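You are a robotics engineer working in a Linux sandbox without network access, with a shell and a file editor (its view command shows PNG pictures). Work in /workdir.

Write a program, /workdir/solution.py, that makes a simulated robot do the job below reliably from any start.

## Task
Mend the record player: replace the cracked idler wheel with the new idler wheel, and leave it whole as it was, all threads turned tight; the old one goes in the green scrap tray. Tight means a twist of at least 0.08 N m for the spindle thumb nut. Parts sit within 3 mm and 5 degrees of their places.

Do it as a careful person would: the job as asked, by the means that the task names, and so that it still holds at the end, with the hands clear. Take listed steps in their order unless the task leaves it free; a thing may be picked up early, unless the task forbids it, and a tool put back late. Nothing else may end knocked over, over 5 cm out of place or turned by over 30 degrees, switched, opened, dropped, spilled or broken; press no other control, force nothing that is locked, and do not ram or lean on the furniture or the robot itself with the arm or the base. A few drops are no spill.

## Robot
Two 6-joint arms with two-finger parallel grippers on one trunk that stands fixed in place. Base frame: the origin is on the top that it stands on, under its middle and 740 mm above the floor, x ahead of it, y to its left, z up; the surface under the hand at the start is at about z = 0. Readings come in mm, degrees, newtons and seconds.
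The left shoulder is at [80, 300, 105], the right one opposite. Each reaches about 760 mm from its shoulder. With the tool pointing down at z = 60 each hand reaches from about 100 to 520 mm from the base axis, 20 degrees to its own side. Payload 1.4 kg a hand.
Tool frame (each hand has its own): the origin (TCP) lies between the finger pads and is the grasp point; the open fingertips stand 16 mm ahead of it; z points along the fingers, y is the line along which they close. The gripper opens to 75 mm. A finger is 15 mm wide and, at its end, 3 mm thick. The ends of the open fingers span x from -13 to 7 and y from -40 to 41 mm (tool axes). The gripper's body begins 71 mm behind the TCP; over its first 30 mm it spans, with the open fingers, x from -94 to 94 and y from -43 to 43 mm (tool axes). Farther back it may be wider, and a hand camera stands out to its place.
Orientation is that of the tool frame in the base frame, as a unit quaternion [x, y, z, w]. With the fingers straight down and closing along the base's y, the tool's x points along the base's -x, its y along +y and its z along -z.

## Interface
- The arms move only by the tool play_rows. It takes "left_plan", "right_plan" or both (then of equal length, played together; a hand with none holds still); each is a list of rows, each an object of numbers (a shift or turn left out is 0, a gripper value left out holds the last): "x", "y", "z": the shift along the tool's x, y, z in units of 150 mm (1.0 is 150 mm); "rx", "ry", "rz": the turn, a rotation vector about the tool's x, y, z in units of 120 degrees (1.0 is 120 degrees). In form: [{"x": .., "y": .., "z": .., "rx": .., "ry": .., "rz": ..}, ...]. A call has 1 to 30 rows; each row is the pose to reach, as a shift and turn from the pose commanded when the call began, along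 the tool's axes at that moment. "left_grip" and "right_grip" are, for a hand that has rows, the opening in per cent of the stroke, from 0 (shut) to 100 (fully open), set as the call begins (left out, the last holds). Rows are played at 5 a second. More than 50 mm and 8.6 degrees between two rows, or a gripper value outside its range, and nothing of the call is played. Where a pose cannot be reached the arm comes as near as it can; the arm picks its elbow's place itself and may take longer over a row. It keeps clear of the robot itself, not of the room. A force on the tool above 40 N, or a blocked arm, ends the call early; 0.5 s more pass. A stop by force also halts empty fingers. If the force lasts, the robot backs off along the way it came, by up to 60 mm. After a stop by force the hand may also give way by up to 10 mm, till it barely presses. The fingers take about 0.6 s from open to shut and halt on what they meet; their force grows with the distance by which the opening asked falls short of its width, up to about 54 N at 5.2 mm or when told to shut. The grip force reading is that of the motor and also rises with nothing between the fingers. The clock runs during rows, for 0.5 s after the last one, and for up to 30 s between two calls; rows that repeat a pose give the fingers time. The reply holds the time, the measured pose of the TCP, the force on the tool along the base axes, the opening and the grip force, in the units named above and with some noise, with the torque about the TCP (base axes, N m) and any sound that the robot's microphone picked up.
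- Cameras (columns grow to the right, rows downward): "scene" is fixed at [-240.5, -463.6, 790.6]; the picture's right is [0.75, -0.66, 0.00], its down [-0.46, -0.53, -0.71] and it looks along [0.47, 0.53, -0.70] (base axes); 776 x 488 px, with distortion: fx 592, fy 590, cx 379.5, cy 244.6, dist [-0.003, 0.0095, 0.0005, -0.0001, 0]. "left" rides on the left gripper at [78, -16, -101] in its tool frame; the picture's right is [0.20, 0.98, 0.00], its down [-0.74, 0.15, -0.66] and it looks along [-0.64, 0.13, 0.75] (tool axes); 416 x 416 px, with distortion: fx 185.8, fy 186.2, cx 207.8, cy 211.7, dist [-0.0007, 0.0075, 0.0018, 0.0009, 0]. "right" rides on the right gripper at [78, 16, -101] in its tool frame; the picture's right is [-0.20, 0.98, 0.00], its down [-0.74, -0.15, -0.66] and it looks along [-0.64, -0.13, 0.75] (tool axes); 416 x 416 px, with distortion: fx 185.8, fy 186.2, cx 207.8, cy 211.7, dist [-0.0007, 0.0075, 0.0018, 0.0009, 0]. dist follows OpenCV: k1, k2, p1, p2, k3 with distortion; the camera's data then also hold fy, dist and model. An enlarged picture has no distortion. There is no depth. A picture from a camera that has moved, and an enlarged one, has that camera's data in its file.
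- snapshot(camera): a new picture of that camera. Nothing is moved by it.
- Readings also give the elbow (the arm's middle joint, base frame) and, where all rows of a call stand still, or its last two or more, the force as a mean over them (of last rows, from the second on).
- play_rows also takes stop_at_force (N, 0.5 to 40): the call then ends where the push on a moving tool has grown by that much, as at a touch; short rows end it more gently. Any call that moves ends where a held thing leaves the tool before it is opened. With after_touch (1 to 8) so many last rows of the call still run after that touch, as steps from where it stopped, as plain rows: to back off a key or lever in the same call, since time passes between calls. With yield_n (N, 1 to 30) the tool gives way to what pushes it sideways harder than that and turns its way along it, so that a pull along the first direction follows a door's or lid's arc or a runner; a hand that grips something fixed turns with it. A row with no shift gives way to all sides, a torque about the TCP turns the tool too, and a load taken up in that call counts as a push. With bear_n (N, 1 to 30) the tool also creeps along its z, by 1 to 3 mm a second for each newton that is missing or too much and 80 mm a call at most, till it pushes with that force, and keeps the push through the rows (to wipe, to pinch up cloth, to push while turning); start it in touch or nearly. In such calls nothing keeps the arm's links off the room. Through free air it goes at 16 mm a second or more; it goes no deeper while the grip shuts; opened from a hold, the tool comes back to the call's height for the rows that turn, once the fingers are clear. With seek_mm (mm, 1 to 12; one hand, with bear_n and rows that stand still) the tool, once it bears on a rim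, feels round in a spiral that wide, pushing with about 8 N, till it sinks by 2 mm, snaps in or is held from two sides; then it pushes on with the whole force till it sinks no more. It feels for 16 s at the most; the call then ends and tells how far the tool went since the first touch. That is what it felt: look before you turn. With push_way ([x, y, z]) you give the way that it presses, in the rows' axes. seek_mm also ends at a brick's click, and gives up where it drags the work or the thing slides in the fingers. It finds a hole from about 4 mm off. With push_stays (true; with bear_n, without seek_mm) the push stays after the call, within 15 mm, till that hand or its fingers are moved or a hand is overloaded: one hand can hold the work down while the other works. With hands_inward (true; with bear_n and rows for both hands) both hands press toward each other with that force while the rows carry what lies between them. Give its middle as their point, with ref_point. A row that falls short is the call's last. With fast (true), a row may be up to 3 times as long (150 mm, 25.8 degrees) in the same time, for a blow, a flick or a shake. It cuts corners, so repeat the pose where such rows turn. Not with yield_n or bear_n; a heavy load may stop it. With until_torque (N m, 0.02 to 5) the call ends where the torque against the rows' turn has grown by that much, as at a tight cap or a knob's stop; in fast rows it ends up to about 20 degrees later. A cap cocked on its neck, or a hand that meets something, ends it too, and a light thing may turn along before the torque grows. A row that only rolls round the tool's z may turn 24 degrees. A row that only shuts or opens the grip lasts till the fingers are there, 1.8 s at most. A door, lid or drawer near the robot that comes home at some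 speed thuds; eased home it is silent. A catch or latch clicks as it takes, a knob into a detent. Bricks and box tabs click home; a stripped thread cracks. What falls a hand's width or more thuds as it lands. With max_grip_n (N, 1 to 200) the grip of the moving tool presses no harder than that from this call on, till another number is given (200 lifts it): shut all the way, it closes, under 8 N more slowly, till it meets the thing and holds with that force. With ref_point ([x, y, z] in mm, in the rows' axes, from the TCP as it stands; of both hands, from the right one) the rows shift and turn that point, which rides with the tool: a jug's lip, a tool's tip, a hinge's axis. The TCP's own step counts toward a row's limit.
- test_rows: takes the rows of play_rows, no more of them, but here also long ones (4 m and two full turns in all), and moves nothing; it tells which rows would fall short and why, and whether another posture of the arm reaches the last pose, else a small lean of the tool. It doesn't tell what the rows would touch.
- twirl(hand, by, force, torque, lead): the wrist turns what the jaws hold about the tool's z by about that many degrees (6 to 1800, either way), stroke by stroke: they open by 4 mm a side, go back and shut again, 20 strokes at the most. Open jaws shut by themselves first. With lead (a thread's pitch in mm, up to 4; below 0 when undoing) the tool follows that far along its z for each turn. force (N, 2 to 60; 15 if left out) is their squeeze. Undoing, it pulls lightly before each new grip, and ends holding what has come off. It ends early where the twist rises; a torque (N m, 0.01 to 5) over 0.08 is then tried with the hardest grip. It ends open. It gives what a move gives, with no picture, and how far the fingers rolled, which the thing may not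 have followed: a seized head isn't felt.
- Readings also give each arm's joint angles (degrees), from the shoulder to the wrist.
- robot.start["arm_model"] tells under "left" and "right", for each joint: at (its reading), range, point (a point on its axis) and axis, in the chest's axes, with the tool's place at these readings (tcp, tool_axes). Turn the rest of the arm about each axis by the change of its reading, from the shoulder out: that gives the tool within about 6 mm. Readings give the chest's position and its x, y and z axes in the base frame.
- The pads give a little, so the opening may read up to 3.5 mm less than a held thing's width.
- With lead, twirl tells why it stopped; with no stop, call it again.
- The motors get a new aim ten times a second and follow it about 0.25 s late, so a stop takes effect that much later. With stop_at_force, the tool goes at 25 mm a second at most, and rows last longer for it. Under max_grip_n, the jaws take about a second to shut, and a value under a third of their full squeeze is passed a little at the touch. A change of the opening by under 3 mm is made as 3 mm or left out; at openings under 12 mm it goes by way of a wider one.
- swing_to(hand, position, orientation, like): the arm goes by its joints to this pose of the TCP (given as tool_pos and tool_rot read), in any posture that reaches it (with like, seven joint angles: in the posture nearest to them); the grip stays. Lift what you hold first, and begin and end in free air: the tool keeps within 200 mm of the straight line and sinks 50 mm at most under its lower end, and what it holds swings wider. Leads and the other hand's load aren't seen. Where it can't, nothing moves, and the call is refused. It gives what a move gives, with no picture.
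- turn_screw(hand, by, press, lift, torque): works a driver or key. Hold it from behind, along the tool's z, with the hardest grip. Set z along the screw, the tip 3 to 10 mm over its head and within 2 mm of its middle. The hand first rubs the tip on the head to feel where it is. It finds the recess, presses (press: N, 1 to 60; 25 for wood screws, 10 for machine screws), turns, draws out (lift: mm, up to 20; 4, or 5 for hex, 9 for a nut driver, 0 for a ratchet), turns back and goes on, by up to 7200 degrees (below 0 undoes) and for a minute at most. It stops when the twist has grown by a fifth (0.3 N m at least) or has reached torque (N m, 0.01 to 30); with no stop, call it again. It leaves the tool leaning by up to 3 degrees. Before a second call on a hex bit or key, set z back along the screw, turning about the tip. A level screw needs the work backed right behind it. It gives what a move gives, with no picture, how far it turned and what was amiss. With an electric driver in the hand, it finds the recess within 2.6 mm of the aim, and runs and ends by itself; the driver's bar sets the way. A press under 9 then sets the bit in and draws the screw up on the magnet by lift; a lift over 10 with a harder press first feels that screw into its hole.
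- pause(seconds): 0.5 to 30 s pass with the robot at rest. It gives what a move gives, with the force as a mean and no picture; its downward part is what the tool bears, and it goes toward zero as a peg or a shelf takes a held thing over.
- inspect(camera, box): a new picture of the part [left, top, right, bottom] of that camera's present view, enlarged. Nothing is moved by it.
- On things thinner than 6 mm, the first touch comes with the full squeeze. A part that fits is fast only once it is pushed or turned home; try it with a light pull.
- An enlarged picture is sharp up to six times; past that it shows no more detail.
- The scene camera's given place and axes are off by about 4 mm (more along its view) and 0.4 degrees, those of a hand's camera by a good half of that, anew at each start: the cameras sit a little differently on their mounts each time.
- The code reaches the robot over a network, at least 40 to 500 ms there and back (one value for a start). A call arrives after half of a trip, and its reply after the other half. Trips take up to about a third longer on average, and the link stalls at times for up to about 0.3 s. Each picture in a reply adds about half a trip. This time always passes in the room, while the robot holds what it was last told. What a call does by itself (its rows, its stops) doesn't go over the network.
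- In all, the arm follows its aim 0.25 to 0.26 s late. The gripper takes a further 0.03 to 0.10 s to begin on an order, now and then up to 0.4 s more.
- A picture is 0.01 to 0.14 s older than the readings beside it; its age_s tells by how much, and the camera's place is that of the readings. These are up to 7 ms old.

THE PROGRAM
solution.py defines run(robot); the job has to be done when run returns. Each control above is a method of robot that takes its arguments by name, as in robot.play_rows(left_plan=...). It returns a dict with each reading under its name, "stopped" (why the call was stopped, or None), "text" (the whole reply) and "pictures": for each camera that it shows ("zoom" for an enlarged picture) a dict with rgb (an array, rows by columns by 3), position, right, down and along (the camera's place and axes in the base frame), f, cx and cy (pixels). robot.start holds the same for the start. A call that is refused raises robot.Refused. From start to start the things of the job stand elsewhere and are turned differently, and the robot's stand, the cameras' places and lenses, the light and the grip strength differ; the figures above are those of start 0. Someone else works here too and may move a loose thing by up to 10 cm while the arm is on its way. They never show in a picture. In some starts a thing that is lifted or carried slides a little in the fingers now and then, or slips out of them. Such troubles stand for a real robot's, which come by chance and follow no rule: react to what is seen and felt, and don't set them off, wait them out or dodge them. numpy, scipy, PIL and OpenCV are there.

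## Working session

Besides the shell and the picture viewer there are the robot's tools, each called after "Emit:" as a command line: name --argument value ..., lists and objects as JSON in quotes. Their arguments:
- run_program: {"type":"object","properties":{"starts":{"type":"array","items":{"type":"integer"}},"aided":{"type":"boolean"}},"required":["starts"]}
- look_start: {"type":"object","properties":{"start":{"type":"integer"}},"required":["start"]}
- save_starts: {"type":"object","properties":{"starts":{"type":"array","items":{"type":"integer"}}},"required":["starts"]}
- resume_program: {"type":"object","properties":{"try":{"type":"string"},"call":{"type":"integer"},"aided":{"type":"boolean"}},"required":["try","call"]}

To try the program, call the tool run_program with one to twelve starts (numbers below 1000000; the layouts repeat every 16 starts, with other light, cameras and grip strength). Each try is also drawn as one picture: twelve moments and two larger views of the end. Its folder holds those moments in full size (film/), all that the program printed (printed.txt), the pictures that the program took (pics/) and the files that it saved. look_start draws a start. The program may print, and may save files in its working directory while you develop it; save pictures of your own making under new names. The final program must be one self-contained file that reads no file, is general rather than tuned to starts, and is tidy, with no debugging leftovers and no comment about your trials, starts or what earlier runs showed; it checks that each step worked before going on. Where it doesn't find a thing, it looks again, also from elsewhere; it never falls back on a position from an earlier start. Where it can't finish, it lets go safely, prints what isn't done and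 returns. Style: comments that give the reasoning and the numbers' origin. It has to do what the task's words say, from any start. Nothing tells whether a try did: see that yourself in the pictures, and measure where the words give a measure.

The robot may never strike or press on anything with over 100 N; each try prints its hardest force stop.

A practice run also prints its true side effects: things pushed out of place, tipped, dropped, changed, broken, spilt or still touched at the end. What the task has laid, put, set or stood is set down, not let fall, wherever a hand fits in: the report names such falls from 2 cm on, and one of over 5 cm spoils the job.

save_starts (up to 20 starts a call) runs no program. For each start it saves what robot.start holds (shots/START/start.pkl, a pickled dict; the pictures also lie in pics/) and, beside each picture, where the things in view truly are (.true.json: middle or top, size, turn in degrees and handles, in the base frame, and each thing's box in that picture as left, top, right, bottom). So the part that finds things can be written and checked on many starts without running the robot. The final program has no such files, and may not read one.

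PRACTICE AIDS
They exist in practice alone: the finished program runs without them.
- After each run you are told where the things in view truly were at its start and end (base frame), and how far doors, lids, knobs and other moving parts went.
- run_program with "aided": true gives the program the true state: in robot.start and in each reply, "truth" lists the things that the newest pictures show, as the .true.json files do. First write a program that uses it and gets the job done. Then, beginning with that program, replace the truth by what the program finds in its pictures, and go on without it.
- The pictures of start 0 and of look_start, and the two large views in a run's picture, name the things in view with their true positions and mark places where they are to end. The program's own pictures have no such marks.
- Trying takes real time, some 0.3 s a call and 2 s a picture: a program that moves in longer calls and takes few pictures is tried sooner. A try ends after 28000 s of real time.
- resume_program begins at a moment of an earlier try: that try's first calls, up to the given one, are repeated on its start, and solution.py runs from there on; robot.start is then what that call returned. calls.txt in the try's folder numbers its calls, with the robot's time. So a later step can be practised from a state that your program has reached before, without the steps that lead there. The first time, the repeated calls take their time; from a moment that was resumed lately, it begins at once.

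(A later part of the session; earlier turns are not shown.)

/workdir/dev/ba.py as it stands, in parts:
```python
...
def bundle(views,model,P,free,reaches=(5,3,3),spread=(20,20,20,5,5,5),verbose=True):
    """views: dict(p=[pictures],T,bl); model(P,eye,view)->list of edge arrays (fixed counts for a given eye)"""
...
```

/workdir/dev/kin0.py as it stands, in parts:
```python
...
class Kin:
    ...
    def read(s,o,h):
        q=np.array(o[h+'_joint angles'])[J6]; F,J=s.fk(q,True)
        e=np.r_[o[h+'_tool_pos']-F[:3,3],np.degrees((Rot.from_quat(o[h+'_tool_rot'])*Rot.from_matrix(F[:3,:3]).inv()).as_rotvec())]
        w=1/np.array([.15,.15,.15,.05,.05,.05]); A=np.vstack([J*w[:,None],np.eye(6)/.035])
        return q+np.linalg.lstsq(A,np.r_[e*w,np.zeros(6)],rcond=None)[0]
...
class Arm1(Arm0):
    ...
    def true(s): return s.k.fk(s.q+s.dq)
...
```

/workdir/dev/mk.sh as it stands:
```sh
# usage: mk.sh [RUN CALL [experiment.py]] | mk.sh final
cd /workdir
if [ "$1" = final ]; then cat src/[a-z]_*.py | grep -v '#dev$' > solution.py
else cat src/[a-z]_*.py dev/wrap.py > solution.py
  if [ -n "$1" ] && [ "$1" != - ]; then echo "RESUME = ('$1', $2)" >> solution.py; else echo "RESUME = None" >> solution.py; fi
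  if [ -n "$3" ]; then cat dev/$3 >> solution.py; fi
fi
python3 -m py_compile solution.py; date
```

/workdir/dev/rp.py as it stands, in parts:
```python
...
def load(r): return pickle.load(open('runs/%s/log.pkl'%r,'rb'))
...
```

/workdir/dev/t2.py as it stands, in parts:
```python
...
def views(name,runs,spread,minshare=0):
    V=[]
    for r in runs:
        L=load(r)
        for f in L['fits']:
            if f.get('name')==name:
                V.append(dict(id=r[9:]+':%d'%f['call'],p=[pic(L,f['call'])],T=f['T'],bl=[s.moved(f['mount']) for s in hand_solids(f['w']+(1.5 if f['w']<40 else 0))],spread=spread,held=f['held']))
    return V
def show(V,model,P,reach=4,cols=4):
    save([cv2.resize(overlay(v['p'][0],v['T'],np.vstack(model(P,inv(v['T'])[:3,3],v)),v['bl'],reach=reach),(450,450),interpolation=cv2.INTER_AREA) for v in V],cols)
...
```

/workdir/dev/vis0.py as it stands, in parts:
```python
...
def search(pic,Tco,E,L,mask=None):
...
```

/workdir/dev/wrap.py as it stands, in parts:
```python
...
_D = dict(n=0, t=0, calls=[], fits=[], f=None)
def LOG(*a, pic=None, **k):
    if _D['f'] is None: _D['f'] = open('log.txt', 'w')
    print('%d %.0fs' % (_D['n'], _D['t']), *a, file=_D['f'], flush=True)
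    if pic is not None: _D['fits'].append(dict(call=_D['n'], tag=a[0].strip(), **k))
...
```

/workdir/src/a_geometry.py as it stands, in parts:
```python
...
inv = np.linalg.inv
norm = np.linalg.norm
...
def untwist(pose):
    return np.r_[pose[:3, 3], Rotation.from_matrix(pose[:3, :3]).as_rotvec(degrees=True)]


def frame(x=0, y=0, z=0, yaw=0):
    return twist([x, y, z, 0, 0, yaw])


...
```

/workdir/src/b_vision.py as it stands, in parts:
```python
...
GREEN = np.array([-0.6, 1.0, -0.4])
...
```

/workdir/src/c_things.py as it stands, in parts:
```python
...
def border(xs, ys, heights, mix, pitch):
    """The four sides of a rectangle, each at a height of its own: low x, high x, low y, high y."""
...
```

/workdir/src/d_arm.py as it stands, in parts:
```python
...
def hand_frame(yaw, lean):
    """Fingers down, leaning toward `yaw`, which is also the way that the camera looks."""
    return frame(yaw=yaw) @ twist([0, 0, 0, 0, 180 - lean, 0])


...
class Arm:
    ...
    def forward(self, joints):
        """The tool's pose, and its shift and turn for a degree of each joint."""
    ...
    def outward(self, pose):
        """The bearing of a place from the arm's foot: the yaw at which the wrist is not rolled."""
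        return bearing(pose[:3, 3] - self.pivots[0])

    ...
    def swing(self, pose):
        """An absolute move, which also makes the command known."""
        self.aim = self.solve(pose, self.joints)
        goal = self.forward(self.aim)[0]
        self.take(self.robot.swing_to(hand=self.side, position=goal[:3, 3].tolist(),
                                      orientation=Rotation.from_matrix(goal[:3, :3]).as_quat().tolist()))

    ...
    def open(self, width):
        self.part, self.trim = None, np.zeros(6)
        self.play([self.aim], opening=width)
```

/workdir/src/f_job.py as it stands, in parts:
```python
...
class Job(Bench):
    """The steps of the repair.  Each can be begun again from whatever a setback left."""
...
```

View /workdir/m.png

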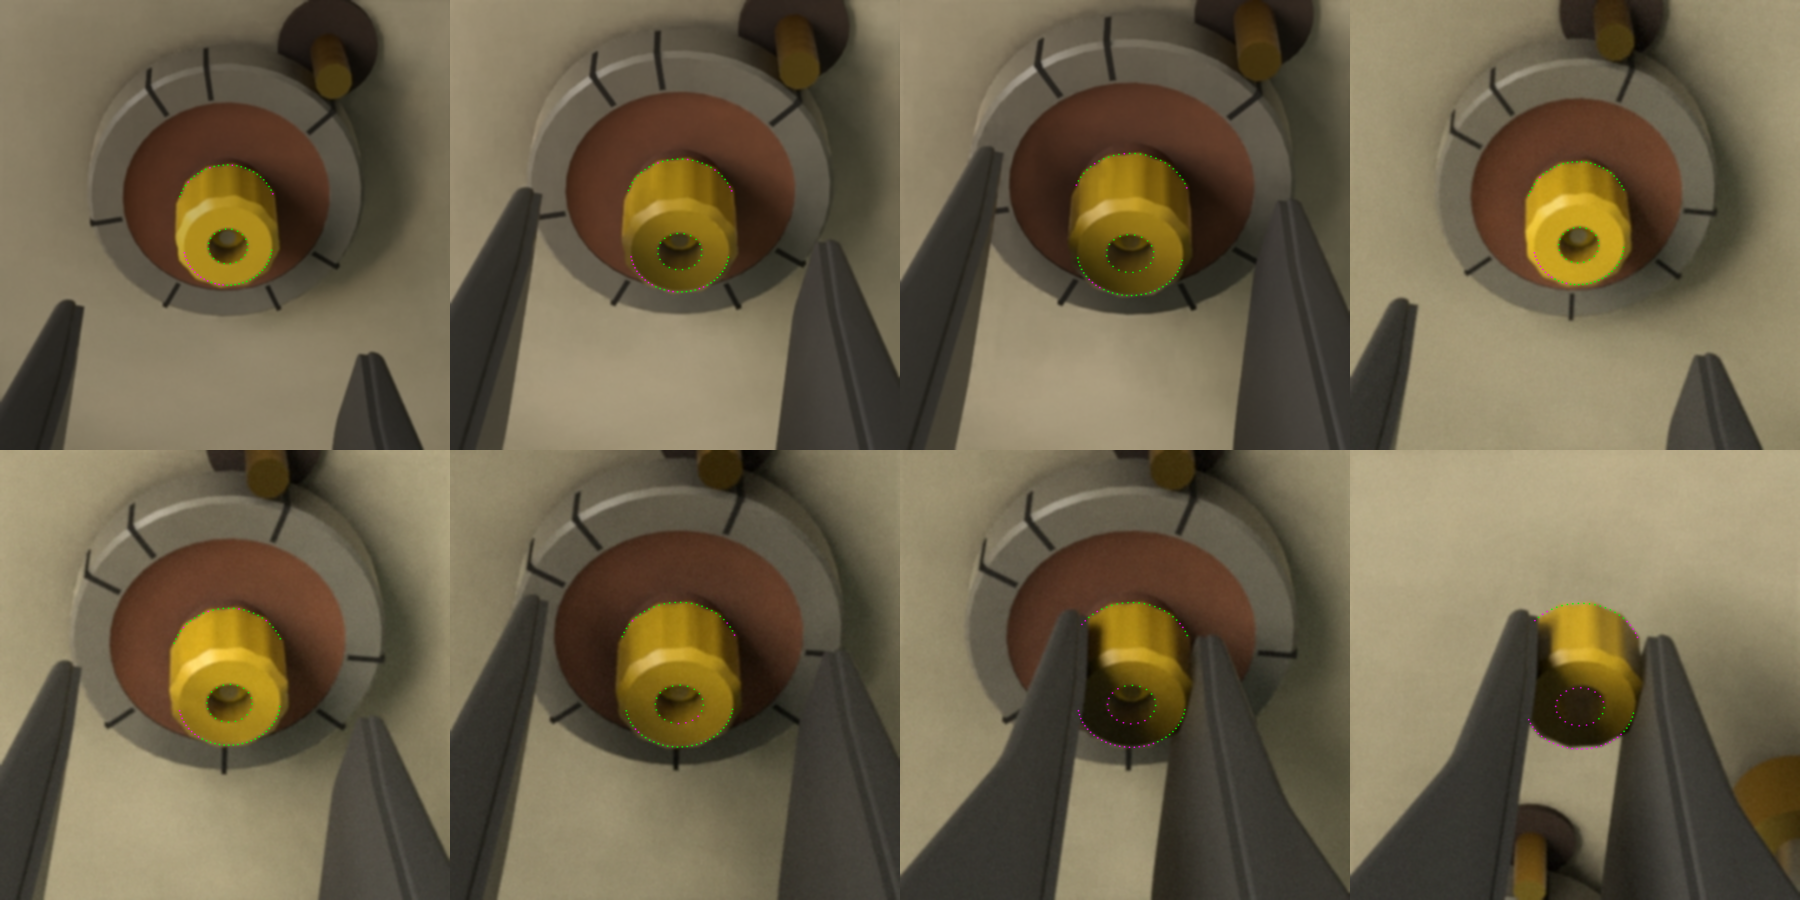

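```bash
cd /workdir && python3 - <<'EOF'
import json,glob,numpy as np
for s in range(16):
    try: T=json.load(open(glob.glob('shots/%d/**/*scene*.true.json'%s,recursive=True)[0]))
    except Exception as e: print(s,'-'); continue
    T=T if isinstance(T,list) else T.get('things',T)
    if s==0: print([ (t.get('name'),t.get('size')) for t in T][:5])
    d={t['name']:t for t in T}
    w=d.get('new idler wheel')
    if w:
        p=np.array(w['middle'][:2]); print(s,p,'r=%.0f bearing %.0f'%(np.linalg.norm(p-[60,-300]),np.degrees(np.arctan2(p[1]+300,p[0]-60))))
    else: print(s,'hidden')
EOF
cat > dev/x1.py <<'EOF'
def _run(robot):
    job=Job(robot); arm=job.arms['right']; arm.swing(arm.home)
    begin=inv(arm.forward(arm.aim)[0]); first=True
    for z in (20,70):
      for b in (50,100):
        for lean in (10,0,-10,-20):
          line=''
          for roll in (0,30,50,70,90,-50):
            radii=list(range(200,70,-10))
            poses=[frame(60,-300,0,b)@frame(r,0,z)@hand_frame(roll,lean) for r in radii]
            plan=[dict(zip(("x","y","z","rx","ry","rz"),(untwist(begin@p)/([150]*3+[120]*3)).tolist())) for p in poses]
            o=robot.r.test_rows(right_plan=plan)
            if first or (roll==90 and lean==10 and z==20): LOG(repr({k:v for k,v in o.items() if k!='pictures'})[:1500]); first=False
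            import re
            bad=[int(x) for x in re.findall(r'row (\d+)',o['text'])]
            line+=' %d:%s'%(roll,radii[min(bad)-1] if bad else 'ok')
          LOG(z,b,lean,line)
EOF
sh dev/mk.sh - 0 x1.py
```

```text
[('portable record player', [250.0, 200.0, 112.0]), ('new idler wheel', [40.0, 40.0, 10.0]), ('turntable platter', [157.0, 157.0, 40.0]), ('spindle thumb nut', [25.0, 25.0, 11.0]), ('scrap', [94.0, 79.0])]
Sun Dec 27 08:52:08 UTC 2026Traceback (most recent call last):
  File "<stdin>", line 10, in <module>
KeyError: 'middle'
```

Emit:
run_program --starts '[9]' --aided true

```text
start 9: the program ran to its end; ended at 41 s after 97 calls; force stops 0; side effects: none; picture: runs/015_start9/film.png
truly, at the start (base frame, mm): portable record player middle [230.0, 65.0, 56.0], turned -59.0 degrees; new idler wheel middle [142.0, -203.0, 5.0], turned -107.0 degrees; turntable platter middle [217.0, 95.0, 82.0], turned -59.0 degrees; spindle thumb nut middle [217.0, 95.0, 108.0], turned -59.0 degrees; scrap top [263.0, -175.0, 4.0], turned -90.0 degrees; tent card middle [428.0, -400.0, 25.0], turned -90.0 degrees; green scrap tray middle [263.0, -175.0, 11.0], turned -90.0 degrees; finished oil lamp middle [448.0, -520.0, 111.0], turned -120.0 degrees; leaflet middle [522.0, 83.0, 133.0], turned -91.0 degrees; shade ring middle [208.0, -390.0, 5.0], turned -70.0 degrees
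truly, at the end (base frame, mm): portable record player middle [230.0, 65.0, 56.0], turned -59.0 degrees; new idler wheel middle [142.0, -203.0, 5.0], turned -107.0 degrees; turntable platter middle [217.0, 95.0, 82.0], turned -59.0 degrees; spindle thumb nut middle [217.0, 95.0, 108.0], turned -59.0 degrees; scrap top [263.0, -175.0, 4.0], turned -90.0 degrees; shade ring middle [208.0, -390.0, 5.0], turned -70.0 degrees; green scrap tray middle [263.0, -175.0, 11.0], turned -90.0 degrees; tent card middle [428.0, -400.0, 25.0], turned -90.0 degrees; leaflet middle [522.0, 83.0, 133.0], turned -91.0 degrees; finished oil lamp middle [448.0, -520.0, 111.0], turned -120.0 degrees; china lamp font middle [178.0, -580.0, 48.0], turned -90.0 degrees
```

```bash
cd /workdir && cat runs/015_start9/log.txt
```

```text
1 1s {'stopped': None, 'text': "right hand would fall short: row 3, 4, 5, 6, 7, 8, 9, 10, 11, 12, 13 (row 3: the arm would meet the robot's body; short by 6.0 mm and 0.0 degrees; no clear posture reaches the last pose from here)", 'right hand would fall short': "row 3, 4, 5, 6, 7, 8, 9, 10, 11, 12, 13 (row 3: the arm would meet the robot's body; short by 6.0 mm and 0.0 degrees; no clear posture reaches the last pose from here)", 'truth': [{'name': 'portable record player', 'centre': [230.0, 65.0, 56.0], 'size': [250.0, 200.0, 112.0], 'yaw': -59.0, 'tilt': 0, 'foot_top_z': [0.0, 112.0]}, {'name': 'new idler wheel', 'centre': [142.0, -203.0, 5.0], 'size': [40.0, 40.0, 10.0], 'yaw': -107.0, 'tilt': 0, 'foot_top_z': [0.0, 10.0]}, {'name': 'turntable platter', 'centre': [217.0, 95.0, 82.0], 'size': [157.0, 157.0, 40.0], 'yaw': -59.0, 'tilt': 0, 'foot_top_z': [62.0, 102.0]}, {'name': 'spindle thumb nut', 'centre': [217.0, 95.0, 108.0], 'size': [25.0, 25.0, 11.0], 'yaw':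 -59.0, 'tilt': 0, 'foot_top_z': [103.0, 114.0]}, {'name': 'scrap', 'top': [263.0, -175.0, 4.0], 'size': [94.0, 79.0], 'yaw': -90.0}, {'name': 'shade ring', 'centre': [208.0, -390.0, 5.0], 'size': [101.0, 101.0, 9.0], 'yaw': -70.0, 'tilt': 0, 'foot_top_z': [0.0, 9.0]}, {'name': 'green scrap tray', 'centre': [263.0, -175.0, 11.0], 'size': [100.0, 85.0, 22.0], 'yaw': -90.0, 'tilt': 0, 'foot_top_z': [0.0, 22.0]}, {'name': 'tent card', 'centre': [428.0, -400.0, 25.0], 'size': [110.0, 44.0, 50.0], 'yaw': -90.0, 'tilt': 0, 'foo
1 1s {'stopped': None, 'text': "right hand would fall short: row 7, 8, 9, 10, 11, 12, 13 (row 7: the arm would meet the robot's body; short by 11.0 mm and 0.0 degrees; no clear posture reaches the last pose from here)", 'right hand would fall short': "row 7, 8, 9, 10, 11, 12, 13 (row 7: the arm would meet the robot's body; short by 11.0 mm and 0.0 degrees; no clear posture reaches the last pose from here)", 'truth': [{'name': 'portable record player', 'centre': [230.0, 65.0, 56.0], 'size': [250.0, 200.0, 112.0], 'yaw': -59.0, 'tilt': 0, 'foot_top_z': [0.0, 112.0]}, {'name': 'new idler wheel', 'centre': [142.0, -203.0, 5.0], 'size': [40.0, 40.0, 10.0], 'yaw': -107.0, 'tilt': 0, 'foot_top_z': [0.0, 10.0]}, {'name': 'turntable platter', 'centre': [217.0, 95.0, 82.0], 'size': [157.0, 157.0, 40.0], 'yaw': -59.0, 'tilt': 0, 'foot_top_z': [62.0, 102.0]}, {'name': 'spindle thumb nut', 'centre': [217.0, 95.0, 108.0], 'size': [25.0, 25.0, 11.0], 'yaw': -59.0, 'tilt': 0, 'foot_top_z': [103.0, 114.0]}, {'name': 'scrap', 'top': [263.0, -175.0, 4.0], 'size': [94.0, 79.0], 'yaw': -90.0}, {'name': 'shade ring', 'centre': [208.0, -390.0, 5.0], 'size': [101.0, 101.0, 9.0], 'yaw': -70.0, 'tilt': 0, 'foot_top_z': [0.0, 9.0]}, {'name': 'green scrap tray', 'centre': [263.0,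 -175.0, 11.0], 'size': [100.0, 85.0, 22.0], 'yaw': -90.0, 'tilt': 0, 'foot_top_z': [0.0, 22.0]}, {'name': 'tent card', 'centre': [428.0, -400.0, 25.0], 'size': [110.0, 44.0, 50.0], 'yaw': -90.0, 'tilt': 0, 'foot_top_z': [0.0, 50.0]}
1 1s 20 50 10  0:180 30:160 50:140 70:130 90:140 -50:110
1 1s 20 50 0  0:160 30:150 50:130 70:140 90:150 -50:100
1 1s 20 50 -10  0:140 30:140 50:130 70:140 90:150 -50:80
1 1s 20 50 -20  0:120 30:120 50:130 70:140 90:150 -50:ok
1 1s {'stopped': None, 'text': "right hand would fall short: row 1, 2, 3, 4, 5, 6, 7, 8, 9, 10, 11, 12, 13 (row 1: the arm would meet the robot's body; short by 177.0 mm and 90.0 degrees; no clear posture reaches the last pose from here)", 'right hand would fall short': "row 1, 2, 3, 4, 5, 6, 7, 8, 9, 10, 11, 12, 13 (row 1: the arm would meet the robot's body; short by 177.0 mm and 90.0 degrees; no clear posture reaches the last pose from here)", 'truth': [{'name': 'portable record player', 'centre': [230.0, 65.0, 56.0], 'size': [250.0, 200.0, 112.0], 'yaw': -59.0, 'tilt': 0, 'foot_top_z': [0.0, 112.0]}, {'name': 'new idler wheel', 'centre': [142.0, -203.0, 5.0], 'size': [40.0, 40.0, 10.0], 'yaw': -107.0, 'tilt': 0, 'foot_top_z': [0.0, 10.0]}, {'name': 'turntable platter', 'centre': [217.0, 95.0, 82.0], 'size': [157.0, 157.0, 40.0], 'yaw': -59.0, 'tilt': 0, 'foot_top_z': [62.0, 102.0]}, {'name': 'spindle thumb nut', 'centre': [217.0, 95.0, 108.0], 'size': [25.0, 25.0, 11.0], 'yaw': -59.0, 'tilt': 0, 'foot_top_z': [103.0, 114.0]}, {'name': 'scrap', 'top': [263.0, -175.0, 4.0], 'size': [94.0, 79.0], 'yaw': -90.0}, {'name': 'shade ring', 'centre': [208.0, -390.0, 5.0], 'size': [101.0, 101.0, 9.0], 'yaw': -70.0, 'tilt': 0, 'foot_top_z': [0.0, 9.0]}, {'name': 'green scrap tray', 'centre': [263.0, -175.0, 11.0], 'size': [100.0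, 85.0, 22.0], 'yaw': -90.0, 'tilt': 0, 'foot_top_z': [0.0, 22.0]}, {'name': 'tent card', 'centre': [428.0, -400.0, 25.0], 'size': [110.0, 44.0, 50.0], 'yaw': -90.
1 1s 20 100 10  0:200 30:200 50:200 70:200 90:200 -50:200
1 1s 20 100 0  0:200 30:200 50:200 70:200 90:200 -50:200
1 1s 20 100 -10  0:200 30:200 50:200 70:200 90:200 -50:200
1 1s 20 100 -20  0:200 30:200 50:200 70:200 90:200 -50:200
1 1s 70 50 10  0:160 30:140 50:120 70:120 90:120 -50:110
1 1s 70 50 0  0:130 30:120 50:120 70:120 90:120 -50:100
1 1s 70 50 -10  0:100 30:120 50:120 70:120 90:110 -50:90
1 1s 70 50 -20  0:100 30:120 50:120 70:120 90:110 -50:90
1 1s 70 100 10  0:150 30:140 50:200 70:140 90:200 -50:140
1 1s 70 100 0  0:200 30:200 50:200 70:200 90:200 -50:140
1 1s 70 100 -10  0:200 30:200 50:200 70:200 90:200 -50:140
1 1s 70 100 -20  0:200 30:200 50:200 70:200 90:200 -50:200
```

```bash
cd /workdir && python3 - <<'EOF'
import json,glob,numpy as np
out=[]
for s in range(16):
    ws=[]; pl=None
    for f in glob.glob('shots/%d/**/*.true.json'%s,recursive=True):
        T=json.load(open(f)); T=T if isinstance(T,list) else T.get('things',T)
        ws+=[t['centre'] for t in T if t['name']=='new idler wheel']
        pl=([(t['centre'][:2],t['yaw']) for t in T if t['name']=='turntable platter'] or [pl])[0]
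    if ws:
        p=np.array(ws[0][:2]); print(s,p,'r=%.0f bearing %.0f'%(np.linalg.norm(p-[60,-300]),np.degrees(np.arctan2(p[1]+300,p[0]-60))),pl); out.append(p.tolist())
    else: print(s,'hidden',pl)
open('dev/x1.py','w').write('''
def _run(robot):
    import re
    job=Job(robot); arm=job.arms['right']; arm.swing(arm.home)
    begin=inv(arm.forward(arm.aim)[0])
    for p in %r:
        for lean in (10,-10):
          line=''
          for roll in (-105,-90,-70,-50,-25,0,30,60,90):
            poses=[frame(*p,z)@hand_frame(arm.outward(frame(*p))+roll,lean) for z in (150,100,60,17)]
            plan=[dict(zip(("x","y","z","rx","ry","rz"),(untwist(begin@q)/([150]*3+[120]*3)).tolist())) for q in poses]
            o=robot.r.test_rows(right_plan=plan)
            m=re.search(r'short: row ([0-9, ]+)',o['text'])
            line+=' %%d:%%s'%%(roll,re.sub('[, ]','',m.group(1)) if m else '-')
            if not m and not _D.get('ok'): _D['ok']=1; LOG(o['text'],list(o))
          LOG(p,lean,line)
'''%out)
EOF
sh dev/mk.sh - 0 x1.py
```

```text
0 [ 135. -215.] r=113 bearing 49 ([266.0, 98.0], -96.0)
1 [  36. -159.] r=143 bearing 100 ([211.0, 80.0], -60.0)
2 [ 61. -89.] r=211 bearing 90 ([249.0, 128.0], -82.0)
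3 [ 139. -185.] r=140 bearing 56 ([208.0, 116.0], -102.0)
4 [ 152. -244.] r=108 bearing 31 ([260.0, 103.0], -103.0)
5 [ 143. -203.] r=128 bearing 49 ([275.0, 95.0], -94.0)
6 [ 157. -227.] r=121 bearing 37 ([267.0, 73.0], -77.0)
7 [ 70. -85.] r=215 bearing 87 ([245.0, 83.0], -76.0)
8 [  48. -115.] r=185 bearing 94 ([220.0, 85.0], -82.0)
9 [ 142. -203.] r=127 bearing 50 ([217.0, 95.0], -59.0)
10 hidden None
11 [  53. -152.] r=148 bearing 93 ([192.0, 101.0], -74.0)
12 [ 129. -124.] r=189 bearing 69 ([297.0, 89.0], -90.0)
13 [ 135. -194.] r=130 bearing 55 ([216.0, 66.0], -87.0)
14 [ 109. -171.] r=138 bearing 69 ([222.0, 103.0], -59.0)
15 [ 166. -204.] r=143 bearing 42 ([235.0, 85.0], -112.0)
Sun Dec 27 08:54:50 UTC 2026
```

Emit:
run_program --starts '[9]'

```text
start 9: the program ran to its end; ended at 111 s after 271 calls; force stops 0; side effects: none; picture: runs/016_start9/film.png
truly, at the start (base frame, mm): portable record player middle [230.0, 65.0, 56.0], turned -59.0 degrees; new idler wheel middle [142.0, -203.0, 5.0], turned -107.0 degrees; turntable platter middle [217.0, 95.0, 82.0], turned -59.0 degrees; spindle thumb nut middle [217.0, 95.0, 108.0], turned -59.0 degrees; scrap top [263.0, -175.0, 4.0], turned -90.0 degrees; tent card middle [428.0, -400.0, 25.0], turned -90.0 degrees; green scrap tray middle [263.0, -175.0, 11.0], turned -90.0 degrees; finished oil lamp middle [448.0, -520.0, 111.0], turned -120.0 degrees; leaflet middle [522.0, 83.0, 133.0], turned -91.0 degrees; shade ring middle [208.0, -390.0, 5.0], turned -70.0 degrees
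truly, at the end (base frame, mm): portable record player middle [230.0, 65.0, 56.0], turned -59.0 degrees; new idler wheel middle [142.0, -203.0, 5.0], turned -107.0 degrees; turntable platter middle [217.0, 95.0, 82.0], turned -59.0 degrees; spindle thumb nut middle [217.0, 95.0, 108.0], turned -59.0 degrees; scrap top [263.0, -175.0, 4.0], turned -90.0 degrees; shade ring middle [208.0, -390.0, 5.0], turned -70.0 degrees; green scrap tray middle [263.0, -175.0, 11.0], turned -90.0 degrees; tent card middle [428.0, -400.0, 25.0], turned -90.0 degrees; leaflet middle [522.0, 83.0, 133.0], turned -91.0 degrees; finished oil lamp middle [448.0, -520.0, 111.0], turned -120.0 degrees; china lamp font middle [178.0, -580.0, 48.0], turned -90.0 degrees
```

```bash
cd /workdir && cut -c1-250 runs/016_start9/log.txt
```

```text
1 1s [135.0, -215.0] 10  -105:1234 -90:1234 -70:234 -50:34 -25:4 0:234 30:34 60:34 90:134
1 1s [135.0, -215.0] -10  -105:1234 -90:134 -70:134 -50:1 -25:1 0:134 30:134 60:134 90:134
1 1s every row is in reach ['stopped', 'text', 'every row is in reach', 'pictures']
1 1s [36.0, -159.0] 10  -105:134 -90:134 -70:34 -50:34 -25:- 0:34 30:34 60:4 90:1234
1 1s [36.0, -159.0] -10  -105:134 -90:134 -70:134 -50:134 -25:1 0:134 30:1234 60:134 90:1234
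1 1s [61.0, -89.0] 10  -105:- -90:- -70:- -50:- -25:4 0:34 30:4 60:4 90:4
1 1s [61.0, -89.0] -10  -105:- -90:- -70:- -50:- -25:4 0:1234 30:234 60:234 90:1234
1 1s [139.0, -185.0] 10  -105:14 -90:14 -70:- -50:- -25:- 0:34 30:34 60:4 90:14
1 1s [139.0, -185.0] -10  -105:14 -90:1 -70:1 -50:1 -25:1 0:14 30:14 60:14 90:14
1 1s [152.0, -244.0] 10  -105:1234 -90:1234 -70:1234 -50:34 -25:4 0:234 30:34 60:234 90:1234
1 1s [152.0, -244.0] -10  -105:1234 -90:1234 -70:1234 -50:1 -25:1 0:134 30:134 60:134 90:1234
1 1s [143.0, -203.0] 10  -105:134 -90:134 -70:34 -50:- -25:4 0:34 30:34 60:4 90:14
1 1s [143.0, -203.0] -10  -105:134 -90:14 -70:1 -50:1 -25:1 0:14 30:14 60:14 90:134
1 1s [157.0, -227.0] 10  -105:134 -90:134 -70:34 -50:4 -25:4 0:234 30:34 60:34 90:134
1 1s [157.0, -227.0] -10  -105:134 -90:134 -70:1 -50:1 -25:1 0:14 30:14 60:14 90:134
1 1s [70.0, -85.0] 10  -105:34 -90:- -70:- -50:- -25:4 0:4 30:4 60:4 90:34
1 1s [70.0, -85.0] -10  -105:- -90:- -70:- -50:- -25:4 0:134 30:234 60:234 90:1234
1 1s [48.0, -115.0] 10  -105:- -90:- -70:- -50:- -25:4 0:4 30:- 60:4 90:1234
1 1s [48.0, -115.0] -10  -105:- -90:- -70:- -50:- -25:34 0:1234 30:234 60:1234 90:1234
1 1s [142.0, -203.0] 10  -105:134 -90:134 -70:34 -50:- -25:4 0:34 30:34 60:34 90:134
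1 1s [142.0, -203.0] -10  -105:134 -90:134 -70:1 -50:1 -25:1 0:14 30:14 60:134 90:134
1 1s [53.0, -152.0] 10  -105:134 -90:34 -70:34 -50:4 -25:- 0:34 30:34 60:34 90:1234
1 1s [53.0, -152.0] -10  -105:134 -90:134 -70:134 -50:134 -25:1 0:1 30:134 60:134 90:1234
1 1s [129.0, -124.0] 10  -105:- -90:- -70:- -50:- -25:- 0:- 30:- 60:- 90:-
1 1s [129.0, -124.0] -10  -105:- -90:- -70:- -50:- -25:- 0:- 30:- 60:- 90:-
1 1s [135.0, -194.0] 10  -105:134 -90:14 -70:34 -50:- -25:- 0:34 30:34 60:34 90:134
1 1s [135.0, -194.0] -10  -105:134 -90:134 -70:1 -50:1 -25:1 0:14 30:134 60:134 90:134
1 1s [109.0, -171.0] 10  -105:134 -90:134 -70:34 -50:- -25:- 0:34 30:34 60:34 90:134
1 1s [109.0, -171.0] -10  -105:134 -90:134 -70:134 -50:1 -25:1 0:14 30:134 60:134 90:134
1 1s [166.0, -204.0] 10  -105:1 -90:- -70:- -50:- -25:- 0:34 30:34 60:- 90:-
1 1s [166.0, -204.0] -10  -105:- -90:- -70:- -50:1 -25:1 0:1 30:14 60:1 90:4
```

```bash
cd /workdir && cat > dev/t3.py <<'EOF'
exec(open('/workdir/dev/t2.py').read().split("if __name__=='__main__':\n    V=views('platter'")[0])
V=[v for v in views('scrap tray',['014_start9'],(10,10,10,1,1,10)) if v['id'] in('9:161','9:166','9:184')]
def model(P,eye,v):
    a,b=50,42.5; facing = np.array([eye[0] < -a, eye[0] > a, eye[1] < -b, eye[1] > b]); d=np.where(facing,P['df'],0)
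    return border((-a+d[0],a-d[1]),(-b+d[2],b-d[3]),np.where(facing,0,P['zt']),GREEN,3)
P=bundle(V,model,dict(zt=22,df=0),['df'],reaches=(16,12,8,5,4))
for v in V: print(untwist(inv(v['T0'])@v['T']))
show(V,model,P,4,3)
EOF
python3 dev/t3.py
```

```text
Traceback (most recent call last):
  File "/workdir/dev/t3.py", line 6, in <module>
    P=bundle(V,model,dict(zt=22,df=0),['df'],reaches=(16,12,8,5,4))
  File "<string>", line 27, in bundle
  File "<string>", line 23, in res
IndexError: boolean index did not match indexed array along axis 0; size of axis is 108 but size of corresponding boolean axis is 110
```

View /workdir/m.png

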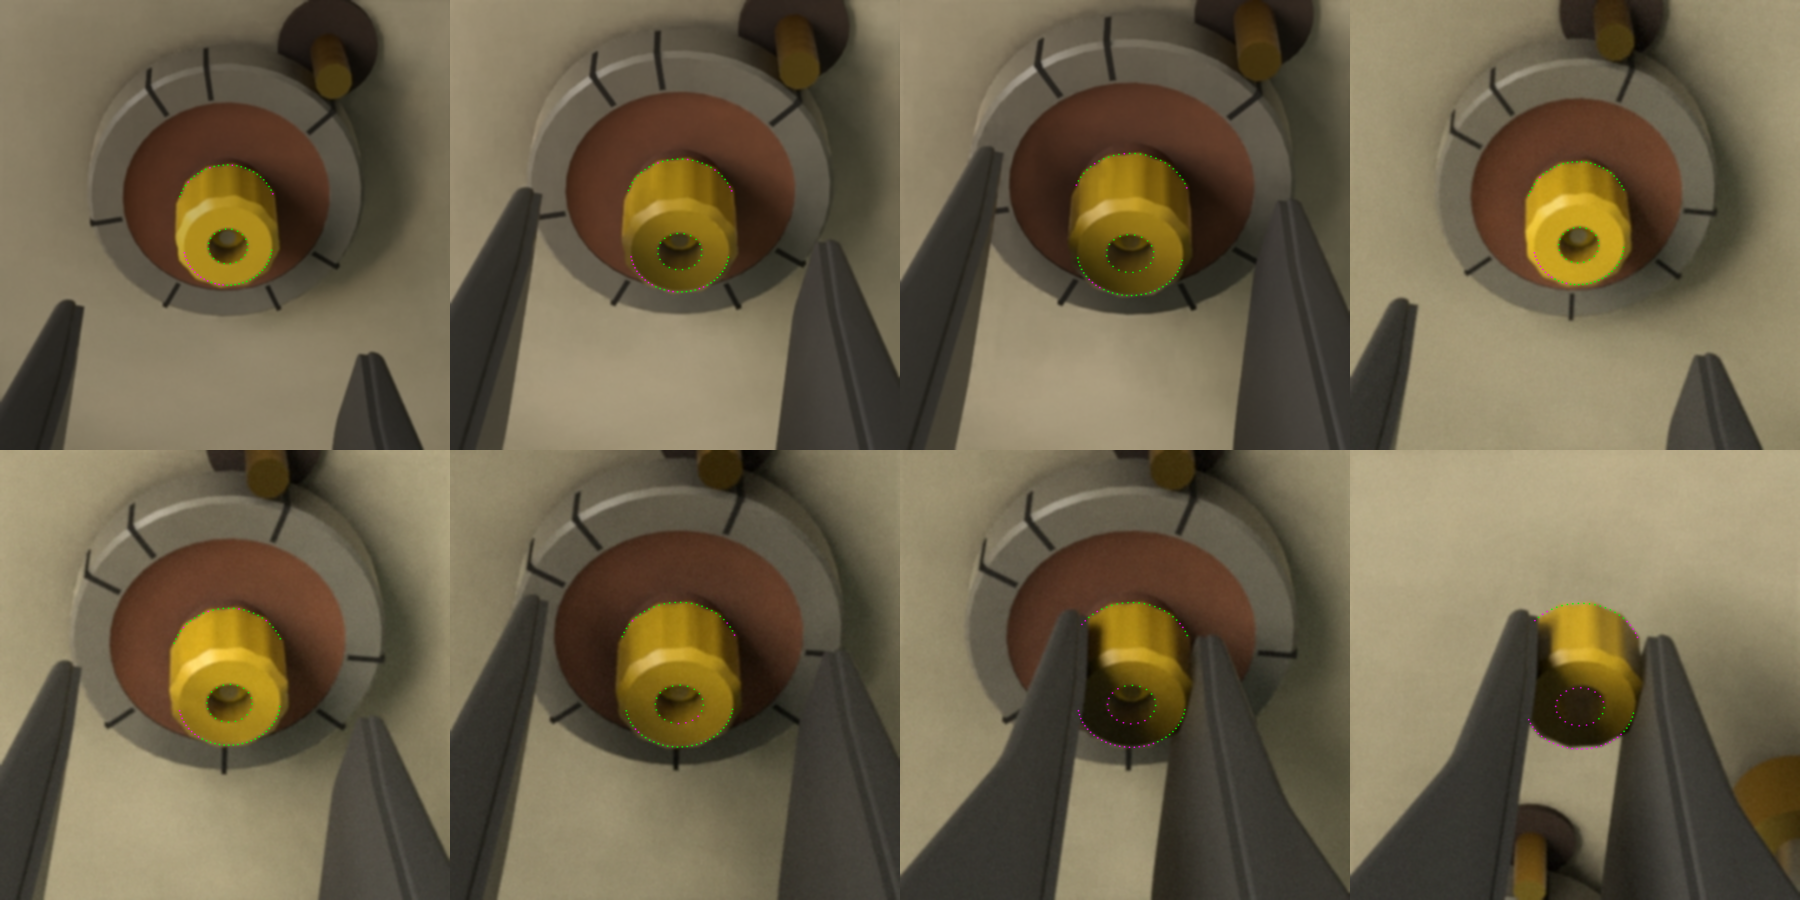

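```bash
cd /workdir && cat > dev/t3.py <<'EOF'
exec(open('/workdir/dev/t2.py').read().split("if __name__=='__main__':\n    V=views('platter'")[0])
V=[v for v in views('scrap tray',['014_start9'],(10,10,10,1,1,10)) if v['id'] in('9:161','9:166','9:184')]
def model(P,eye,v):
    a,b=50,42.5; facing = np.array([eye[0] < -a, eye[0] > a, eye[1] < -b, eye[1] > b])
    E=border((-a,a),(-b,b),np.where(facing,0,P['zt']),GREEN,3)
    for e,f in zip(E,facing): e[:,0]-=e[:,2]*(P['df'] if f else 0)
    return E
P=bundle(V,model,dict(zt=21.5,df=0),['df'],reaches=(16,12,8,5,4))
for v in V: print(untwist(inv(v['T0'])@v['T']))
show(V,model,P,4,3)
EOF
python3 dev/t3.py
```

```text
df=3.35(0.09)
9:161 0:23/25-0.0 1:23/25-0.0 2:28/30+0.1 3:22/30+0.0
9:166 0:24/25-0.0 1:23/25+0.1 2:14/16-0.1 3:1/30-1.6
9:184 0:22/24+0.0 1:23/25+0.0 2:1/21-1.3 3:5/30+0.1
[ 1.03 -1.73 -2.59  0.52  0.54 -0.15]
[-0.2   0.66  0.98 -0.04  0.6   0.01]
[-0.05  3.44  0.3   0.46 -0.04 -0.19]
```

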